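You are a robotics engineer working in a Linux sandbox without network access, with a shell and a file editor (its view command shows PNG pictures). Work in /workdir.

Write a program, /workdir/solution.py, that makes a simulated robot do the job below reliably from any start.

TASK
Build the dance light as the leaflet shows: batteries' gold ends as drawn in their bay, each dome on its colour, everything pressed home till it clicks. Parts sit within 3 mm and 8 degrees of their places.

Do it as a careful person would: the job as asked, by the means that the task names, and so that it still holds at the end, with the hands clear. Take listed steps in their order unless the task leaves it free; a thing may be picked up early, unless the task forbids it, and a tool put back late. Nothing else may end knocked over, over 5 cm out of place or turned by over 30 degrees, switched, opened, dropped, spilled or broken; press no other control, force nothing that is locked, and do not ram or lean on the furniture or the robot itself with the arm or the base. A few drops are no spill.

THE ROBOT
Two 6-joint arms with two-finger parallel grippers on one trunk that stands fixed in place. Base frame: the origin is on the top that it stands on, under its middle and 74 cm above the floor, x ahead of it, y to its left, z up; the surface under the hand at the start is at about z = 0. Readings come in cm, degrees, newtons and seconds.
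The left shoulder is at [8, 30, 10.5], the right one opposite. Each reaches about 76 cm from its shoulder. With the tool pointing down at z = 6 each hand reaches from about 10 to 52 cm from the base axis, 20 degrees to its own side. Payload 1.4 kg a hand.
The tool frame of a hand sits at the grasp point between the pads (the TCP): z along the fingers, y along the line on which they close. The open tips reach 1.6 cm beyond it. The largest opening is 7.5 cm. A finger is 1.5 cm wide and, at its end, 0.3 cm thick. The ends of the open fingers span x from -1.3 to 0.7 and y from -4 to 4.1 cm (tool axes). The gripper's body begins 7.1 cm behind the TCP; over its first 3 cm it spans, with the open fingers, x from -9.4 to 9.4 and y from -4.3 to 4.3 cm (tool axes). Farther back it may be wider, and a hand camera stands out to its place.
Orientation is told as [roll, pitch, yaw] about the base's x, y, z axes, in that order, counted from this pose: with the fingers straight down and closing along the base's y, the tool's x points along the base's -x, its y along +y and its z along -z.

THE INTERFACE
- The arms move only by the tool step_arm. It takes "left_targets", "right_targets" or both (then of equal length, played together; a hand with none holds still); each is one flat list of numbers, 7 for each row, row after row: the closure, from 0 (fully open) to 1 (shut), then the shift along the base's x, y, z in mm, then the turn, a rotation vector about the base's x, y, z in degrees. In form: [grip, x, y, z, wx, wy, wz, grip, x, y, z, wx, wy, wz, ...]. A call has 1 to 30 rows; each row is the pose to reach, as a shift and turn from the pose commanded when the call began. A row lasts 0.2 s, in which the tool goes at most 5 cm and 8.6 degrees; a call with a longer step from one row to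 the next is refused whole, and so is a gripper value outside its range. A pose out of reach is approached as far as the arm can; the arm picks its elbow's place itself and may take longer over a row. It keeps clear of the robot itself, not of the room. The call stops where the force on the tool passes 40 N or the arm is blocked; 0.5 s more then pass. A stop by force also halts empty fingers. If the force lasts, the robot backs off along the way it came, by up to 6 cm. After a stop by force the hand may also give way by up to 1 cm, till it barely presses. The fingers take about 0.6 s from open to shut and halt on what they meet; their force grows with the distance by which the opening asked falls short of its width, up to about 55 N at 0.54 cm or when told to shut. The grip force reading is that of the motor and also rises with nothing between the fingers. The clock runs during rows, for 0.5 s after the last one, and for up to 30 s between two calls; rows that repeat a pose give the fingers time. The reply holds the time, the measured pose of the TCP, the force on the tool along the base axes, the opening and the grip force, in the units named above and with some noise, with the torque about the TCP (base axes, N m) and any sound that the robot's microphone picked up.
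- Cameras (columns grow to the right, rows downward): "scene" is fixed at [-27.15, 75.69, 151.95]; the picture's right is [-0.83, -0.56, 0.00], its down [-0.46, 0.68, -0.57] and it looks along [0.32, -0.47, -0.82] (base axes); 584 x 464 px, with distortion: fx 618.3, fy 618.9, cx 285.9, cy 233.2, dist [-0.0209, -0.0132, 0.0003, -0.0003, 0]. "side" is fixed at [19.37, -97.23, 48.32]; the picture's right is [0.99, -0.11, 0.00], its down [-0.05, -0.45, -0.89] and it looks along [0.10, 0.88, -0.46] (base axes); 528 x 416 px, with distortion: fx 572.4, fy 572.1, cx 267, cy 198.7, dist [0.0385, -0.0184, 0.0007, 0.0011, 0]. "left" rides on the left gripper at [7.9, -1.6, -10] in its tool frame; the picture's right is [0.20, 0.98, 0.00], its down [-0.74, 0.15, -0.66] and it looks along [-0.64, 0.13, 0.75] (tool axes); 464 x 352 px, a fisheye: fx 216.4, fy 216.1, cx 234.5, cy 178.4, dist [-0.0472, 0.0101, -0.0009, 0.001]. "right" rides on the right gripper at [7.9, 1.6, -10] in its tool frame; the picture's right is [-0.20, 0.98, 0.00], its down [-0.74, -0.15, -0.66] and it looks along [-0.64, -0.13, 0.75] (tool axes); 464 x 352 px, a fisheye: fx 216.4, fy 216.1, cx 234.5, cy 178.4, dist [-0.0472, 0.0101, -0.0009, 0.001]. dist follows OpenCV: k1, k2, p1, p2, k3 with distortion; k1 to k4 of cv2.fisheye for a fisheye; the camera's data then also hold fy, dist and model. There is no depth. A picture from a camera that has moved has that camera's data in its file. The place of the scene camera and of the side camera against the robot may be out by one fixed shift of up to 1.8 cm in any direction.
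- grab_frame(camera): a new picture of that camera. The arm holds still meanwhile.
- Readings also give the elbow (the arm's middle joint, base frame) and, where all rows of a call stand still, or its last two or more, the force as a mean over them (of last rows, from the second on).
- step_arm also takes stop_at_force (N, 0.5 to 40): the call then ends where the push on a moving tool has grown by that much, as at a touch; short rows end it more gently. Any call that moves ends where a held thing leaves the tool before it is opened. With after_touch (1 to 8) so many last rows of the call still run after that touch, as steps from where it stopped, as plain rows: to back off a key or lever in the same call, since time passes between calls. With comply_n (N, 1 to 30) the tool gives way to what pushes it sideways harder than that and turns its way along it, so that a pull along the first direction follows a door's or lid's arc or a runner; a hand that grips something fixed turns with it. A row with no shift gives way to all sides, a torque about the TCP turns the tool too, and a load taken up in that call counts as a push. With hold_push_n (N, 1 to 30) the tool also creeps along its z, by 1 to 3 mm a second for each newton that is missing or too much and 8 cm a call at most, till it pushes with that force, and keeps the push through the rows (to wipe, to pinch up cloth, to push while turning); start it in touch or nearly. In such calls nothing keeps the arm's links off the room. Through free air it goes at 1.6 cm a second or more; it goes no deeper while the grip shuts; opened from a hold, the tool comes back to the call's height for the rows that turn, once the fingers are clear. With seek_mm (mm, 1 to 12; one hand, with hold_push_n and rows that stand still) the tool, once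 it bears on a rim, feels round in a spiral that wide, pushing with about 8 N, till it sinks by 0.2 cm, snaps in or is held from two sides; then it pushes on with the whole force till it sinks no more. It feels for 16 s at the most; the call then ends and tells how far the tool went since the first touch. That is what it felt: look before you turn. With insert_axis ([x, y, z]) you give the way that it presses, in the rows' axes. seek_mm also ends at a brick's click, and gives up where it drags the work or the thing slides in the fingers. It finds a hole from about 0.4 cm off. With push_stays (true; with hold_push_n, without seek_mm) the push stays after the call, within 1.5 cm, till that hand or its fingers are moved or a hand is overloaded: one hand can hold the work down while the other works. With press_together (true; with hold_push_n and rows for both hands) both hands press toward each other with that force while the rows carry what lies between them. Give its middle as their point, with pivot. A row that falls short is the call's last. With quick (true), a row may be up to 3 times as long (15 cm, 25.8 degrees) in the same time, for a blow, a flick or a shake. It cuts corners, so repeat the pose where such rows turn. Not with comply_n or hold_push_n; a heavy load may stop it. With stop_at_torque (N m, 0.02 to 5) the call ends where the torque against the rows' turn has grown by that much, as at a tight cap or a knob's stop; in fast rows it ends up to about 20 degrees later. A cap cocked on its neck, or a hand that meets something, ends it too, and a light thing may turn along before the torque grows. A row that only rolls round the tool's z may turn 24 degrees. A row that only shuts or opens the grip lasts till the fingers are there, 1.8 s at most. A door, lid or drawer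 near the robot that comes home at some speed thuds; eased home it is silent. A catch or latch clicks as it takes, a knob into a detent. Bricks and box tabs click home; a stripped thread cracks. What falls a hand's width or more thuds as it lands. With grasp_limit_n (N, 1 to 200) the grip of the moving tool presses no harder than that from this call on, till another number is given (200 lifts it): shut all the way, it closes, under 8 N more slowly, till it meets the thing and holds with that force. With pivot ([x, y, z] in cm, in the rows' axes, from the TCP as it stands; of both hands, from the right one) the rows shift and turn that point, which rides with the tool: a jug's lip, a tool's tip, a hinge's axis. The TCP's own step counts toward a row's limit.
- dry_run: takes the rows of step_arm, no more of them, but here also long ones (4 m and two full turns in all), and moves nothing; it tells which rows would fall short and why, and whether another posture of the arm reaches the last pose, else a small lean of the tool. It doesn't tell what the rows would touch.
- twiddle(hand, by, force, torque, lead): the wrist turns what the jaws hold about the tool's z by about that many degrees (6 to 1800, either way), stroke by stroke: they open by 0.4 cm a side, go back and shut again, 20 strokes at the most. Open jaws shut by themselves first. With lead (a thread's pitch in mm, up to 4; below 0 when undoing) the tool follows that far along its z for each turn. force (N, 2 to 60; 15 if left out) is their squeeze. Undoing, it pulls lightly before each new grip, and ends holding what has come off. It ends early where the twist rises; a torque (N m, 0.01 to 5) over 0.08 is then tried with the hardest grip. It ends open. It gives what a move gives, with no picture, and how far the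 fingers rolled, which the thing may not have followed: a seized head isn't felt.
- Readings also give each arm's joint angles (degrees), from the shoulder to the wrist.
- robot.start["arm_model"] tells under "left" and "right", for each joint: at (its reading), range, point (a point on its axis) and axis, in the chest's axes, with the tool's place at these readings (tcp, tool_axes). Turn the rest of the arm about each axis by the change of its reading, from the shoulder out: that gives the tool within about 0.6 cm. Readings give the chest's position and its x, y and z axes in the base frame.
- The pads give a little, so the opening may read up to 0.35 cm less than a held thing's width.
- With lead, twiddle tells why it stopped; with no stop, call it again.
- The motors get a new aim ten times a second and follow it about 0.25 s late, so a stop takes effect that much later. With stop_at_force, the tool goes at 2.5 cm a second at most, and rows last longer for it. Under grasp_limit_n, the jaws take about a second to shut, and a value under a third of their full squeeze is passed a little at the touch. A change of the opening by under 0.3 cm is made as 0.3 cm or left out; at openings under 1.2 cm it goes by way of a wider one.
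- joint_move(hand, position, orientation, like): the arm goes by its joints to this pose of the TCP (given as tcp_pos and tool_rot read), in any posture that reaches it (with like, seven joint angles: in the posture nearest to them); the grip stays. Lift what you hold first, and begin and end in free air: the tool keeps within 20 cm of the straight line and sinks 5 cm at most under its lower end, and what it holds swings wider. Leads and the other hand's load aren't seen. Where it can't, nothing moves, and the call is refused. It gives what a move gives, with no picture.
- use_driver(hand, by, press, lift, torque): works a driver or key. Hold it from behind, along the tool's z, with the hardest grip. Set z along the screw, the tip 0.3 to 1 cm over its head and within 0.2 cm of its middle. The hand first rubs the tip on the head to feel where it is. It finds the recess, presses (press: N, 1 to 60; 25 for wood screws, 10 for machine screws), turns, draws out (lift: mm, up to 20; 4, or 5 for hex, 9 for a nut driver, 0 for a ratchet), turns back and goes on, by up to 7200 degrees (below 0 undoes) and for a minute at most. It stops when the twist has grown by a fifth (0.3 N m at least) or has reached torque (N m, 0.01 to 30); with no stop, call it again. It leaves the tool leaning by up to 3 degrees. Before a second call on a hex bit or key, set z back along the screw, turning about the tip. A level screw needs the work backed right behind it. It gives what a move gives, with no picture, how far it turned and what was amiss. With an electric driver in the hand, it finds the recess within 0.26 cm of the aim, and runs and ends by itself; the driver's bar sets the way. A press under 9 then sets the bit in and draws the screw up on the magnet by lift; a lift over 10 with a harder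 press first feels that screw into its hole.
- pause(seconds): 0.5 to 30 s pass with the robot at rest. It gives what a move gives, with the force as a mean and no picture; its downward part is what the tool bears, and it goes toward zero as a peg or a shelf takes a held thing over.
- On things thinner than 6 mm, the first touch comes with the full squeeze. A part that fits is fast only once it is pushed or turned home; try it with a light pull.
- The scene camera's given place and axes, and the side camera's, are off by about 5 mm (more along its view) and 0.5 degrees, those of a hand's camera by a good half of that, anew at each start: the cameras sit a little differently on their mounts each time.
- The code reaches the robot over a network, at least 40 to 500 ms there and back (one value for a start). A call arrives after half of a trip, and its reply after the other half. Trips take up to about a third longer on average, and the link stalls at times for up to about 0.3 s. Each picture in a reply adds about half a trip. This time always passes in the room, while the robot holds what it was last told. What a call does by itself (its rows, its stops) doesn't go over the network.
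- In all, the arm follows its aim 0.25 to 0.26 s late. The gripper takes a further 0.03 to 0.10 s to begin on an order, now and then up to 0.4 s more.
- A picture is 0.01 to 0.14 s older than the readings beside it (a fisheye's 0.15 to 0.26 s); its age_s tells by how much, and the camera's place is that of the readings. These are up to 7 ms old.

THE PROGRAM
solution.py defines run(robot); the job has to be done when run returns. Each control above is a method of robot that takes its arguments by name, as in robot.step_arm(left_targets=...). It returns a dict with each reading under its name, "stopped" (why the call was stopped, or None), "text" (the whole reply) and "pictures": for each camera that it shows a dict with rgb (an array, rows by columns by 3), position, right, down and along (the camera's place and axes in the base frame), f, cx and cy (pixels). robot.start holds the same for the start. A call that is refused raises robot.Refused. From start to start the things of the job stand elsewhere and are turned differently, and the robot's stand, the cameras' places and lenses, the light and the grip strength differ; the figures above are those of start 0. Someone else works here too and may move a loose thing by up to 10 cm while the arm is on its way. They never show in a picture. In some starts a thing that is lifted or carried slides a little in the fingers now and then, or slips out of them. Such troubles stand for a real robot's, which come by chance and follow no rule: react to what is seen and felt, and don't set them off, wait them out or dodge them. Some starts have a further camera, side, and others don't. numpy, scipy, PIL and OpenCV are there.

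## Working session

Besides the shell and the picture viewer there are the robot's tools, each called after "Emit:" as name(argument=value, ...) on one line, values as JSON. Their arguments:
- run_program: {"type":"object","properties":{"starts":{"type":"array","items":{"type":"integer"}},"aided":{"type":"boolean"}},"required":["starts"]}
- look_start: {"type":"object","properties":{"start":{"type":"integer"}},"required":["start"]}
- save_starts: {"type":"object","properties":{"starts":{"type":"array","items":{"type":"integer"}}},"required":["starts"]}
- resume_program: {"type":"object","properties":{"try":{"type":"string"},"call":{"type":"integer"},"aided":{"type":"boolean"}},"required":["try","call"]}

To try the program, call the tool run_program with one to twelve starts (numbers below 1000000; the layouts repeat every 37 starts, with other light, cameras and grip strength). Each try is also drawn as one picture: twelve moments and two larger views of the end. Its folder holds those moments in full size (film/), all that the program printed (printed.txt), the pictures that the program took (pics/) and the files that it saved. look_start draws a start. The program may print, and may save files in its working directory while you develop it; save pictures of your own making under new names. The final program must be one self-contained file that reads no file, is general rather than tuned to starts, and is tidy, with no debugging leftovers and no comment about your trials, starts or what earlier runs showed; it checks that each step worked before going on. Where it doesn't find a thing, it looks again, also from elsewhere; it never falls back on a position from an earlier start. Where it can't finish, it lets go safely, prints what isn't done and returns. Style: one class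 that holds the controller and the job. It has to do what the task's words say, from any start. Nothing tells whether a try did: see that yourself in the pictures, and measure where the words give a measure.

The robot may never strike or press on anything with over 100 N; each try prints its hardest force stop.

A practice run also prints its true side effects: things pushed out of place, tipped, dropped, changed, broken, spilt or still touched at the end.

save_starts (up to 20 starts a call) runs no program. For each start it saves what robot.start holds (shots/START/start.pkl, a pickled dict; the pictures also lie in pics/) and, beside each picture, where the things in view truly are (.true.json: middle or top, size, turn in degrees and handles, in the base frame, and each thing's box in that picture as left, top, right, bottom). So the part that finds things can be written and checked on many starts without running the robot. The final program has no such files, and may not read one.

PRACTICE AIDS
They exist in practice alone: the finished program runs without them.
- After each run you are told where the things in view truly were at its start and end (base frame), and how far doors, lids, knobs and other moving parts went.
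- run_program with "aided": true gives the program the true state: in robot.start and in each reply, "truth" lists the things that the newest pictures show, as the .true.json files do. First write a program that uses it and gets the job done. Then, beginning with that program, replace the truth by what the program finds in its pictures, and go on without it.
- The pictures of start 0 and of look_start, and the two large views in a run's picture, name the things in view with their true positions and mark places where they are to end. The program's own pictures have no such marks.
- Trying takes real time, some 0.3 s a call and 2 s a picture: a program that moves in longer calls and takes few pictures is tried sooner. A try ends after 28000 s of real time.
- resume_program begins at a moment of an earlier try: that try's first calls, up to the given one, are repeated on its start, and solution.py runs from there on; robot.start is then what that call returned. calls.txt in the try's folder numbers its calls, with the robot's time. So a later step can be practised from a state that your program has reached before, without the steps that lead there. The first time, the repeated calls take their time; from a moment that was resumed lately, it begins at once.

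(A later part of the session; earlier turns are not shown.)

```bash
cd /workdir && ls && wc -l src/*.py && cat build.py
```

```text
__pycache__
build.py
cal1.pkl
cal1.py
cal2.py
cal3.py
cal4.py
cal5.py
core.py
dev.py
exp.py
geo1.py
geo2.py
geo3.py
kin.py
kin2.py
parts0.pkl
pics
runs
shots
solution.py
src
start0
t1.py
t10.py
t11.py
t12.py
t13.py
t14.py
t15.py
t16.py
t17.py
t18.py
t19.py
t2.py
t20.py
t21.py
t22.py
t23.py
t24.py
t25.py
t26.py
t3.py
t4.py
t5.py
t6.py
t7.py
t8.py
t9.py
v
vis0.py
vz.py
xlib.py
  231 src/a_geometry.py
  200 src/b_shapes.py
  182 src/c_kitvision.py
  252 src/d_partvision.py
  181 src/e_room.py
  373 src/k_control.py
  102 src/m_plan.py
  205 src/n_handle.py
   92 src/p_job.py
 1818 total
import glob
open('/workdir/core.py','w').write('\n\n'.join(open(f).read().rstrip('\n')+'\n' for f in sorted(glob.glob('/workdir/src/*.py'))).replace('\n\n\n    # ----','\n\n    # ----'))
```

```bash
cd /workdir && cat src/a_geometry.py src/b_shapes.py
```

```text
"""Builds the dance light: batteries, cover, bulbs, domes, knob, spindle and mirror ball.

Lengths are in cm, angles in degrees, poses are 4 x 4 matrices in the robot's base frame.
The pose of a part has its z along the part's axis, pointing up once the part is built in.
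"""
from functools import lru_cache
from types import SimpleNamespace as Record

import cv2
import numpy as np
from scipy.ndimage import gaussian_filter1d
from scipy.optimize import least_squares
from scipy.spatial.transform import Rotation

# ---------------------------------------------------------------- poses

X, Y, Z = np.eye(3)


def turn(axis, degrees):
    """Poses turned about the x (0), y (1) or z (2) axis."""
    angle = np.radians(degrees)
    pose = np.zeros(np.shape(angle) + (4, 4))
    i, j = (axis + 1) % 3, (axis + 2) % 3
    pose[..., axis, axis] = pose[..., 3, 3] = 1
    pose[..., i, i] = pose[..., j, j] = np.cos(angle)
    pose[..., j, i] = np.sin(angle)
    pose[..., i, j] = -np.sin(angle)
    return pose


def shift(*vector):
    """Poses shifted by an array of vectors, or by x, y and z."""
    vector = np.asarray(vector[0], float) if len(vector) == 1 else np.stack(np.broadcast_arrays(*vector), -1)
    pose = np.tile(np.eye(4), vector.shape[:-1] + (1, 1))
    pose[..., :3, 3] = vector
    return pose


def twist(six):
    """The pose given by a shift and a rotation vector."""
    pose = shift(six[:3])
    pose[:3, :3] = cv2.Rodrigues(np.radians(np.asarray(six[3:6], float)))[0]
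    return pose


def untwist(pose):
    """Shift and rotation vector of poses."""
    return np.concatenate([pose[..., :3, 3], Rotation.from_matrix(pose[..., :3, :3]).as_rotvec(degrees=True)], -1)


def invert(pose):
    result = np.zeros_like(pose)
    result[..., :3, :3] = np.swapaxes(pose[..., :3, :3], -1, -2)
    result[..., :3, 3] = -np.einsum('...ji,...j->...i', pose[..., :3, :3], pose[..., :3, 3])
    result[..., 3, 3] = 1
    return result


def apply(pose, points):
    """Points (n x 3) carried by a pose, or by each of several poses."""
    points = np.asarray(points, float)
    if pose.ndim == 2:
        return points @ pose[:3, :3].T + pose[:3, 3]
    return points @ np.swapaxes(pose[..., :3, :3], -1, -2) + pose[..., None, :3, 3]


def unit(vector):
    return vector / (np.linalg.norm(vector, axis=-1, keepdims=True) + 1e-12)


def norm(vector):
    return np.linalg.norm(vector, axis=-1)


def angle_between(a, b):
    return np.degrees(np.arccos(np.clip((unit(a) * unit(b)).sum(-1), -1, 1)))


def heading(vector):
    return np.degrees(np.arctan2(vector[..., 1], vector[..., 0]))


def wrap(degrees):
    return (degrees + 180) % 360 - 180


def frame(origin, z, near_x=None):
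    """The pose at origin with the given z axis, its x axis as near to near_x as may be."""
    z = unit(np.asarray(z, float))
    if near_x is None:
        near_x = X if abs(z[2]) > 0.7 else Z
    y = unit(np.cross(z, near_x))
    pose = shift(origin)
    pose[:3, :3] = np.c_[np.cross(y, z), y, z]
    return pose


def between(start, end, shares):
    """Poses on the straight way from start to end."""
    shares = np.asarray(shares, float)[:, None]
    poses = shift(start[:3, 3] + shares * (end[:3, 3] - start[:3, 3]))
    spin = Rotation.from_matrix(end[:3, :3] @ start[:3, :3].T).as_rotvec()
    poses[:, :3, :3] = Rotation.from_rotvec(shares * spin).as_matrix() @ start[:3, :3]
    return poses


def combinations(*values):
    return [grid.ravel() for grid in np.meshgrid(*values, indexing='ij')]


def circle(radius, height, count):
    angle = np.linspace(0, 2 * np.pi, count, endpoint=False)
    return np.c_[radius * np.cos(angle), radius * np.sin(angle), np.full(count, height)]


# ---------------------------------------------------------------- the arms

LIMITS = np.array([[-148, 173], [-88, 118], [2, 175], [-88, 88], [2, 178], [-118, 118]], float)
UPPER_ARM, FOREARM, WRIST, TCP = 26.4, (24.5, 6.0), 7.4, (4.4, 16.63)
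FRICTION = np.array([0.22, 0.55, 0.6, 0.5, 0.42, 0.4])  # how far a joint trails its command
BACKLASH = np.array([0.15, 0.035, 0.0, 0.0, 0.06, 0.04])  # how far a link trails its motor
STIFFNESS = np.array([80, 80, 80, 10, 10, 10])  # N m per radian
MOST_WIND_UP = 19
LINK_MASSES = (1.5, 1.0, 0.45, 0.35, 0.7)
PARKED = np.array([-15, -15, 70, 70, 90, 0], float)
DOWN = np.diag([-1.0, 1, -1, 1])


def links(side, q):
    """The frames of the six joints and of the tool; side is 1 for the left arm and -1 for the right."""
    q = np.asarray(q, float)
    frames = [shift(6, 30 * side, 10.5) @ turn(2, -side * q[..., 0])]
    for step in (shift(2, 0, 0) @ turn(1, q[..., 1]),
                 shift(0, 0, UPPER_ARM) @ turn(1, q[..., 2] - 90),
                 shift(FOREARM[0], 0, FOREARM[1]) @ turn(1, q[..., 3]),
                 shift(WRIST, 0, 0) @ turn(2, side * (q[..., 4] - 90)),
                 turn(0, -side * q[..., 5]),
                 shift(TCP[1], 0, -TCP[0]) @ turn(1, 90)):
        frames.append(frames[-1] @ step)
    return frames


def joint_axes(side, frames):
    """Points on the joints' axes and their directions."""
    columns = ((2, -side), (1, 1), (1, 1), (1, 1), (2, side), (0, -side))
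    return (np.stack([f[..., :3, 3] for f in frames[:6]], -2),
            np.stack([sign * f[..., :3, k] for f, (k, sign) in zip(frames, columns)], -2))


def solve_joints(side, tool):
    """Joint angles that bring the tool to the given poses; nan where the arm is too short."""
    wrist = (tool @ [-TCP[0], 0, -TCP[1], 1])[..., :3] - [6, 30 * side, 10.5]
    azimuth = heading(wrist)
    hand = turn(2, -azimuth) @ tool @ turn(1, -90)
    pitch = np.arctan2(-hand[..., 2, 0], hand[..., 0, 0])
    out = np.hypot(wrist[..., 0], wrist[..., 1]) - 2 - WRIST * np.cos(pitch)
    up = wrist[..., 2] + WRIST * np.sin(pitch)
    a, b, d = UPPER_ARM, np.hypot(*FOREARM), np.hypot(out, up)
    with np.errstate(invalid='ignore'):
        shoulder = np.degrees(np.arctan2(out, up) - np.arccos((a * a + d * d - b * b) / (2 * a * d)))
        elbow = 180 + np.degrees(np.arctan2(FOREARM[1], FOREARM[0]) - np.arccos((a * a + b * b - d * d) / (2 * a * b)))
    return np.stack([-side * azimuth, shoulder, elbow, wrap(np.degrees(pitch) - shoulder - elbow + 90),
                     90 + side * np.degrees(np.arcsin(np.clip(hand[..., 1, 0], -1, 1))),
                     -side * np.degrees(np.arctan2(-hand[..., 1, 2], hand[..., 1, 1]))], -1)


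def droop(side, q):
    """How far the arm's own weight turns each link beyond its motor."""
    frames = links(side, q)
    points, axes = joint_axes(side, frames)
    centres = [(points[..., k, :] + points[..., k + 1, :]) / 2 for k in (1, 2, 3)]
    centres += [points[..., 4, :], (frames[6] @ [-TCP[0], 0, -10, 1])[..., :3]]
    torque = np.zeros(np.shape(q))
    for k, (centre, mass) in enumerate(zip(centres, LINK_MASSES)):
        moment = (np.cross((centre[..., None, :] - points) / 100, -9.81 * mass * Z) * axes).sum(-1)
        torque[..., :k + 2] += moment[..., :k + 2]
    return 0.07 * torque + np.array([0, 0, 0, 0.12, 0.15, 0]) * np.tanh(torque / 0.1)


def wind_up(side, q, point, force):
    """How far the joints' commands have to lie beyond a posture for the hand to bear down on a point."""
    pivots, axes = joint_axes(side, links(side, q))
    return np.degrees(np.cross(axes, (point - pivots) / 100) @ (-force * Z) / STIFFNESS)


def joint_margin(q):
    """How far postures are from the joints' ends and from the stretched elbow; -99 if out of reach."""
    low, high = LIMITS.T + [[0, 0, 18, 0, 12, 0], [0, 0, -3, 0, -12, 0]]
    return np.nan_to_num(np.minimum(q - low, high - q).min(-1), nan=-99)


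# ---------------------------------------------------------------- cameras

def project(view, points):
    """Pixels of points given in the base frame."""
    local = (np.asarray(points) - view.pose[:3, 3]) @ view.pose[:3, :3]
    radius = np.hypot(local[..., 0], local[..., 1]) + 1e-12
    angle = np.arctan2(radius, local[..., 2])
    scale = angle * np.polyval(view.lens, angle * angle) / radius
    return local[..., :2] * scale[..., None] * view.focal + view.centre


def rays(view, pixels):
    """Unit rays of pixels, in the base frame."""
    plane = (np.asarray(pixels, float) - view.centre) / view.focal
    radius = norm(plane) + 1e-12
    angle = radius
    for _ in range(6):
        angle = radius / np.polyval(view.lens, angle * angle)
    local = np.concatenate([plane * (np.sin(angle) / radius)[..., None], np.cos(angle)[..., None]], -1)
    return local @ view.pose[:3, :3].T


def on_level(view, pixels, height):
    """Where the pixels' rays meet a level plane."""
    ray = rays(view, pixels)
    return view.pose[:3, 3] + ray * ((height - view.pose[2, 3]) / np.minimum(ray[..., 2], -1e-3))[..., None]


def sample(image, pixels):
    """The image's values at pixels that need not be whole."""
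    pixels = np.asarray(pixels, np.float32)
    grid = pixels.reshape(-1, pixels.shape[-2] if pixels.ndim > 2 else 1, 2)
    values = cv2.remap(image, grid, None, cv2.INTER_LINEAR, borderMode=cv2.BORDER_CONSTANT)
    return values.reshape(pixels.shape[:-1] + image.shape[2:])


def moved(view, pose):
    """The same picture with its camera put at another pose."""
    return Record(**{**vars(view), 'pose': pose})
# ---------------------------------------------------------------- shapes

def box(pose, half, corner=0.0):
    """A solid block; with rounded upright corners it can be a cylinder."""
    return Record(pose=pose, half=np.asarray(half, float), corner=corner)


def cylinder(pose, radius, bottom, top):
    return box(pose @ shift(0, 0, (bottom + top) / 2), (radius, radius, (top - bottom) / 2), radius)


def distance(solid, points):
    """How far points lie outside a solid."""
    local = np.abs((points - solid.pose[:3, 3]) @ solid.pose[:3, :3]) - solid.half
    x, y, z = local[..., 0] + solid.corner, local[..., 1] + solid.corner, local[..., 2]
    flat = np.hypot(np.maximum(x, 0), np.maximum(y, 0)) + np.minimum(np.maximum(x, y), 0) - solid.corner
    return np.hypot(np.maximum(flat, 0), np.maximum(z, 0)) + np.minimum(np.maximum(flat, z), 0)


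def clearance(points, radii, solids, enough=3.0):
    """For each body, made of balls (bodies x balls x 3), the gap to the table and the solids."""
    gap = np.minimum((points[..., 2] - radii).min(-1), enough)
    flat, sizes = points.reshape(-1, 3), np.broadcast_to(radii, points.shape[:-1]).ravel()
    low, high = flat.T - sizes - enough, flat.T + sizes + enough
    for solid in solids:
        reach = np.abs(solid.pose[:3, :3]) @ solid.half
        near = np.arange(len(flat))
        for k in (2, 1, 0):
            near = near[(low[k, near] < solid.pose[k, 3] + reach[k]) & (high[k, near] > solid.pose[k, 3] - reach[k])]
        np.minimum.at(gap, near // points.shape[-2], distance(solid, flat[near]) - sizes[near])
    return gap


def hidden(view, points, solids, margin=0.12):
    """Which points have a solid between them and the camera."""
    ray = unit(view.pose[:3, 3] - points)
    steps = points[:, None] + ray[:, None] * np.r_[0.3:3:0.3, 3:12:0.6][:, None]
    result = np.zeros(len(points), bool)
    for solid in solids:
        result |= distance(solid, steps).min(1) < margin
    return result


# The outline of a finger in the tool's axes: z, its two edges in x, and its thickness.
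FINGER = np.array([[1.6, -0.45, 0.45, 0.3], [0.0, -1.4, 0.65, 0.7], [-2.2, -3.1, 0.75, 1.25], [-4.3, -5.0, 0.8, 2.0],
                   [-5.8, -7.4, 0.8, 2.7], [-7.0, -9.6, 0.8, 3.3]])
FINGER_TIP, OPENING = 1.6, 7.5
UPPER_ARM_SOLID = box(shift(0, 0, 13), (3.5, 4, 16))
ROBOT_FEET = [cylinder(shift(6, 30, 0), 5, 0, 14), cylinder(shift(6, -30, 0), 5, 0, 14), cylinder(shift(-1, 0, 0), 7, 0, 40)]


def finger_points(width, sign):
    points = []
    for z in (1.6, 1.1, 0.5, -0.2, -1.0, -2.0, -3.1, -4.3, -5.7, -7.0):
        low, high, thickness = (np.interp(-z, -FINGER[:, 0], FINGER[:, k]) for k in (1, 2, 3))
        for x in np.linspace(low, high, 2 + int((high - low) / 1.8)):
            points += [(x, sign * width / 2, z), (x, sign * (width / 2 + thickness), z)]
    return np.array(points)


def hand_balls(side, width):
    """The gripper and its camera as balls (x, y, z, radius) in the tool's axes."""
    fingers = np.vstack([finger_points(width, 1), finger_points(width, -1)])
    rack = [(x, y, -8.7, 1.6) for x in (-8.2, -5.5, -2.8, -0.3) for y in (-3.1, 0, 3.1)]
    motor = [(-TCP[0], 0, z, 3.1) for z in (-12, -15, -18, -21)]
    camera = [(8.4, -1.7 * side, -10.5, 2.1), (5, -1.0 * side, -11.7, 1.2), (2, -0.5 * side, -11.7, 1.2)]
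    return np.vstack([np.c_[fingers, np.zeros(len(fingers))], rack, motor, camera])


def arm_balls(side, q):
    """The forearm and the wrist as balls: their middles for each posture, and their radii."""
    frames = links(side, q)
    forearm = apply(frames[2], [(x, 0, FOREARM[1]) for x in (4, 9, 14, 19, FOREARM[0])])
    wrist = apply(frames[4], [(0, 0, 0), (0, 0, 3.5), (0, 0, 7)])
    return np.concatenate([forearm, wrist], -2), np.full(8, 3.5)


# ---------------------------------------------------------------- the kit

HUES = {'red': (345, 8), 'orange': (12, 32), 'yellow': (38, 62), 'green': (105, 152), 'blue': (205, 240),
        'purple': (262, 300)}
TOP, HUB, DISC_RADIUS = 4.0, np.array([2.8, 0, 4.0]), 1.9
SOCKETS = HUB + circle(5.2, 0, 6)
SHAFT, BAY = np.array([10.3, -5.6, TOP]), np.array([-8.15, 0, 0.8])
MAT = 0.8
KIT_SIZE = np.array([12, 7.5, TOP])


def kit_solids(kit):
    """The bare base, with its open bay."""
    walls = [((3.35, 0), (8.65, 7.5)), ((-11.55, 0), (0.45, 7.5)), ((-8.2, 6.45), (3, 1.05)), ((-8.2, -6.45), (3, 1.05))]
    solids = [box(kit @ shift(*middle, TOP / 2), (*half, TOP / 2)) for middle, half in walls]
    solids += [cylinder(kit @ shift(socket), 1.08, 0, 0.6) for socket in SOCKETS]
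    return solids + [cylinder(kit @ shift(HUB), 1.15, 0, 1.2), cylinder(kit @ shift(SHAFT), 0.3, 0, 1.0)]


def arc(radius, middle, tall, first, last, count):
    angle = np.radians(np.linspace(first, last, count))
    return list(zip(radius * np.cos(angle), middle + tall * np.sin(angle)))


# What is known of each kind of part:
#   pieces  the profiles (radius, height) of its convex pieces
#   blocks  the cylinders (radius, bottom, top) that enclose it
#   coat    how it looks at some heights; None stands for its own colour
#   least   how well it has to fit the pictures to count as found
#   middle  the height of its middle, width its thickness there, stands its own height when upright in its holder
#   grips   where to hold it: width, heights, how far the fingertips pass the axis, and the hand's least and most lean
#   clear   how high over its seat it is clear of the base, rim how high it stays if it misses its hole
#   catch   how far off it still finds its hole
DEPTHS = (0.3, 0.45, 0.7)
KINDS = {
    'battery': Record(pieces=[[(1.3, -2.5), (1.3, 2.2)], [(0.35, 2.2), (0.35, 2.5)]], blocks=[(1.3, -2.5, 2.5)],
                      coat=[('gold', 1.2), ('gold', 1.7), ('grey', -0.4), ('grey', -1.6)], least=0.35,
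                      middle=0.0, width=2.6, stands=2.5, grips=[(2.6, (0,), DEPTHS, 60, 120)],
                      clear=3.2, rim=1.2, catch=0.25),
    'cover': Record(coat=[('grey', 0.3)], least=0.42, middle=0.3, width=1.2, stands=0,
                    grips=[(1.2, (1.1,), DEPTHS, 0, 40)], clear=0.4, rim=0.4, catch=0.2),
    'bulb': Record(pieces=[[(0.7, 0)] + arc(0.7, 1.2, 0.7, 0, 90, 6), [(0.27, -0.6), (0.27, 0)]],
                   blocks=[(0.3, -0.6, 0), (0.7, 0, 1.8)], coat=[('white', 0.35), ('white', 0.9), ('white', 1.4)], least=0.35,
                   middle=0.9, width=1.4, stands=0.75, grips=[(1.4, (0.8,), DEPTHS, 0, 110)],
                   clear=0.65, rim=0.6, catch=0.12),
    'dome': Record(pieces=[[(1.4, 0)] + arc(1.4, 2.1, 1.3, 0, 90, 7)], blocks=[(1.4, 0, 2.7), (1.05, 2.7, 3.4)],
                   coat=[(None, 0.8), (None, 1.7), (None, 2.6)], least=0.45,
                   middle=1.6, width=2.8, stands=0, grips=[(2.8, (1.6,), DEPTHS, 0, 110)],
                   clear=2.6, rim=0.6, catch=0.14),
    'knob': Record(pieces=[[(1.0, 0), (1.0, 1.8)]], blocks=[(1.0, 0, 1.8)], coat=[('white', 0.6), ('white', 1.3)], least=0.5,
                   middle=0.9, width=2.0, stands=0, grips=[(2.0, (1.1,), DEPTHS, 0, 110)],
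                   clear=1.0, rim=1.0, catch=0.12),
    'spindle': Record(pieces=[[(0.6, 0.3), (0.6, 5.1)], [(0.9, 0), (0.9, 0.3)], [(0.38, 5.1), (0.38, 6.35)],
                              [(0.38, -1.2), (0.38, 0)]], blocks=[(0.9, 0, 0.3), (0.6, -1.2, 6.35)], coat=[], least=0.28,
                      middle=2.6, width=1.2, stands=1.2, grips=[(1.2, (2.0, 3.0), DEPTHS, 0, 110)],
                      clear=1.2, rim=1.2, catch=0.1),
    'ball': Record(pieces=[arc(3.75, 0, 3.75, -90, 90, 15), [(1.0, 3.6), (1.0, 5.7)], [(0.8, -4.1), (0.8, -3.6)]],
                   blocks=[(3.75, -1.4, 1.4), (3.2, -2.6, 2.6), (2.3, -3.3, 3.3), (1.0, -4.1, 5.7)], coat=[], least=0.28,
                   middle=0.0, width=7.5, stands=4.5, grips=[(2.0, (4.9,), DEPTHS, 0, 105), (7.4, (0,), (-0.5,), 0, 110)],
                   clear=1.3, rim=1.2, catch=0.1),
}
PLATE, FIN = np.array([3.2, 5.7, 0.15]), np.array([0.5, 1.8, 0.75])


def part_solids(kind, pose):
    if kind == 'cover':
        return [box(pose @ shift(0, 0, PLATE[2]), PLATE), box(pose @ shift(0, 0, 2 * PLATE[2] + FIN[2]), FIN)]
    return [cylinder(pose, *block) for block in KINDS[kind].blocks]


@lru_cache(None)
def pieces(kind, count=28):
    """Points on each convex piece of a part, in its own axes."""
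    if kind == 'cover':
        corners = np.stack(combinations(*[(-1, 1)] * 3), 1)
        return [(corners + Z)[corners[:, 2] > 0] * PLATE, (corners + Z) * FIN + 2 * PLATE * Z]
    return [np.vstack([circle(*point, count) for point in profile]) for profile in KINDS[kind].pieces]


def skin(kind, count):
    """Points all over a part, in its own axes."""
    if kind == 'cover':
        return np.stack(combinations(PLATE[0] * np.linspace(-1, 1, 3), PLATE[1] * np.linspace(-1, 1, 5), [0]), 1)
    return np.vstack(pieces(kind, count))


@lru_cache(None)
def grips(kind):
    """The ways to hold a part: for each width the tool's poses in the part's axes, and their merit."""
    found = []
    for width, heights, depths, least, most in KINDS[kind].grips:
        leans = np.arange(-120, 121, 5 if kind in ('bulb', 'dome') else 10)
        lean, depth, height = combinations(leans[(abs(leans) >= least) & (abs(leans) <= most)], depths, heights)
        holds = shift(0, 0, height) @ turn(1, lean) @ DOWN @ shift(0, 0, depth - FINGER_TIP)
        found.append(Record(width=width, holds=turn(2, 90 * (kind == 'cover')) @ holds, merit=6 * (depth - 0.3),
                            heights=height))
    return found


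def resting_poses(kind, step, tips=(0,)):
    """The ways in which a part stands and lies on a level plane, with its middle over the origin, or is tipped there."""
    if kind == 'cover':
        return turn(2, np.arange(0, 180, step / 2))
    tilt, height = {'ball': (120, 3.75), 'spindle': (93.5, 0.75)}.get(kind, (90, KINDS[kind].width / 2))
    yaw, tip = combinations(np.arange(0, 360, step), tips)
    lying = turn(2, yaw) @ shift(0, 0, height + abs(tip) / 150) @ turn(1, tilt + tip) @ shift(0, 0, -KINDS[kind].middle)
    return np.concatenate([[shift(0, 0, KINDS[kind].stands)], lying])


def spins(kind, step=12):
    """The turns about its axis that leave a part as it was."""
    return turn(2, np.arange(0, 360, 180 if kind == 'cover' else step))


def middle_of(kind, pose):
    return apply(pose, KINDS[kind].middle * Z)


def nearest_twin(kind, pose, other):
    """The pose, turned about its axis as far as the part allows, to be most like the other."""
    if kind == 'cover':
        return max(pose @ spins(kind), key=lambda twin: twin[:3, 0] @ other[:3, 0])
    return frame(pose[:3, 3], pose[:3, 2], other[:3, 0])
```

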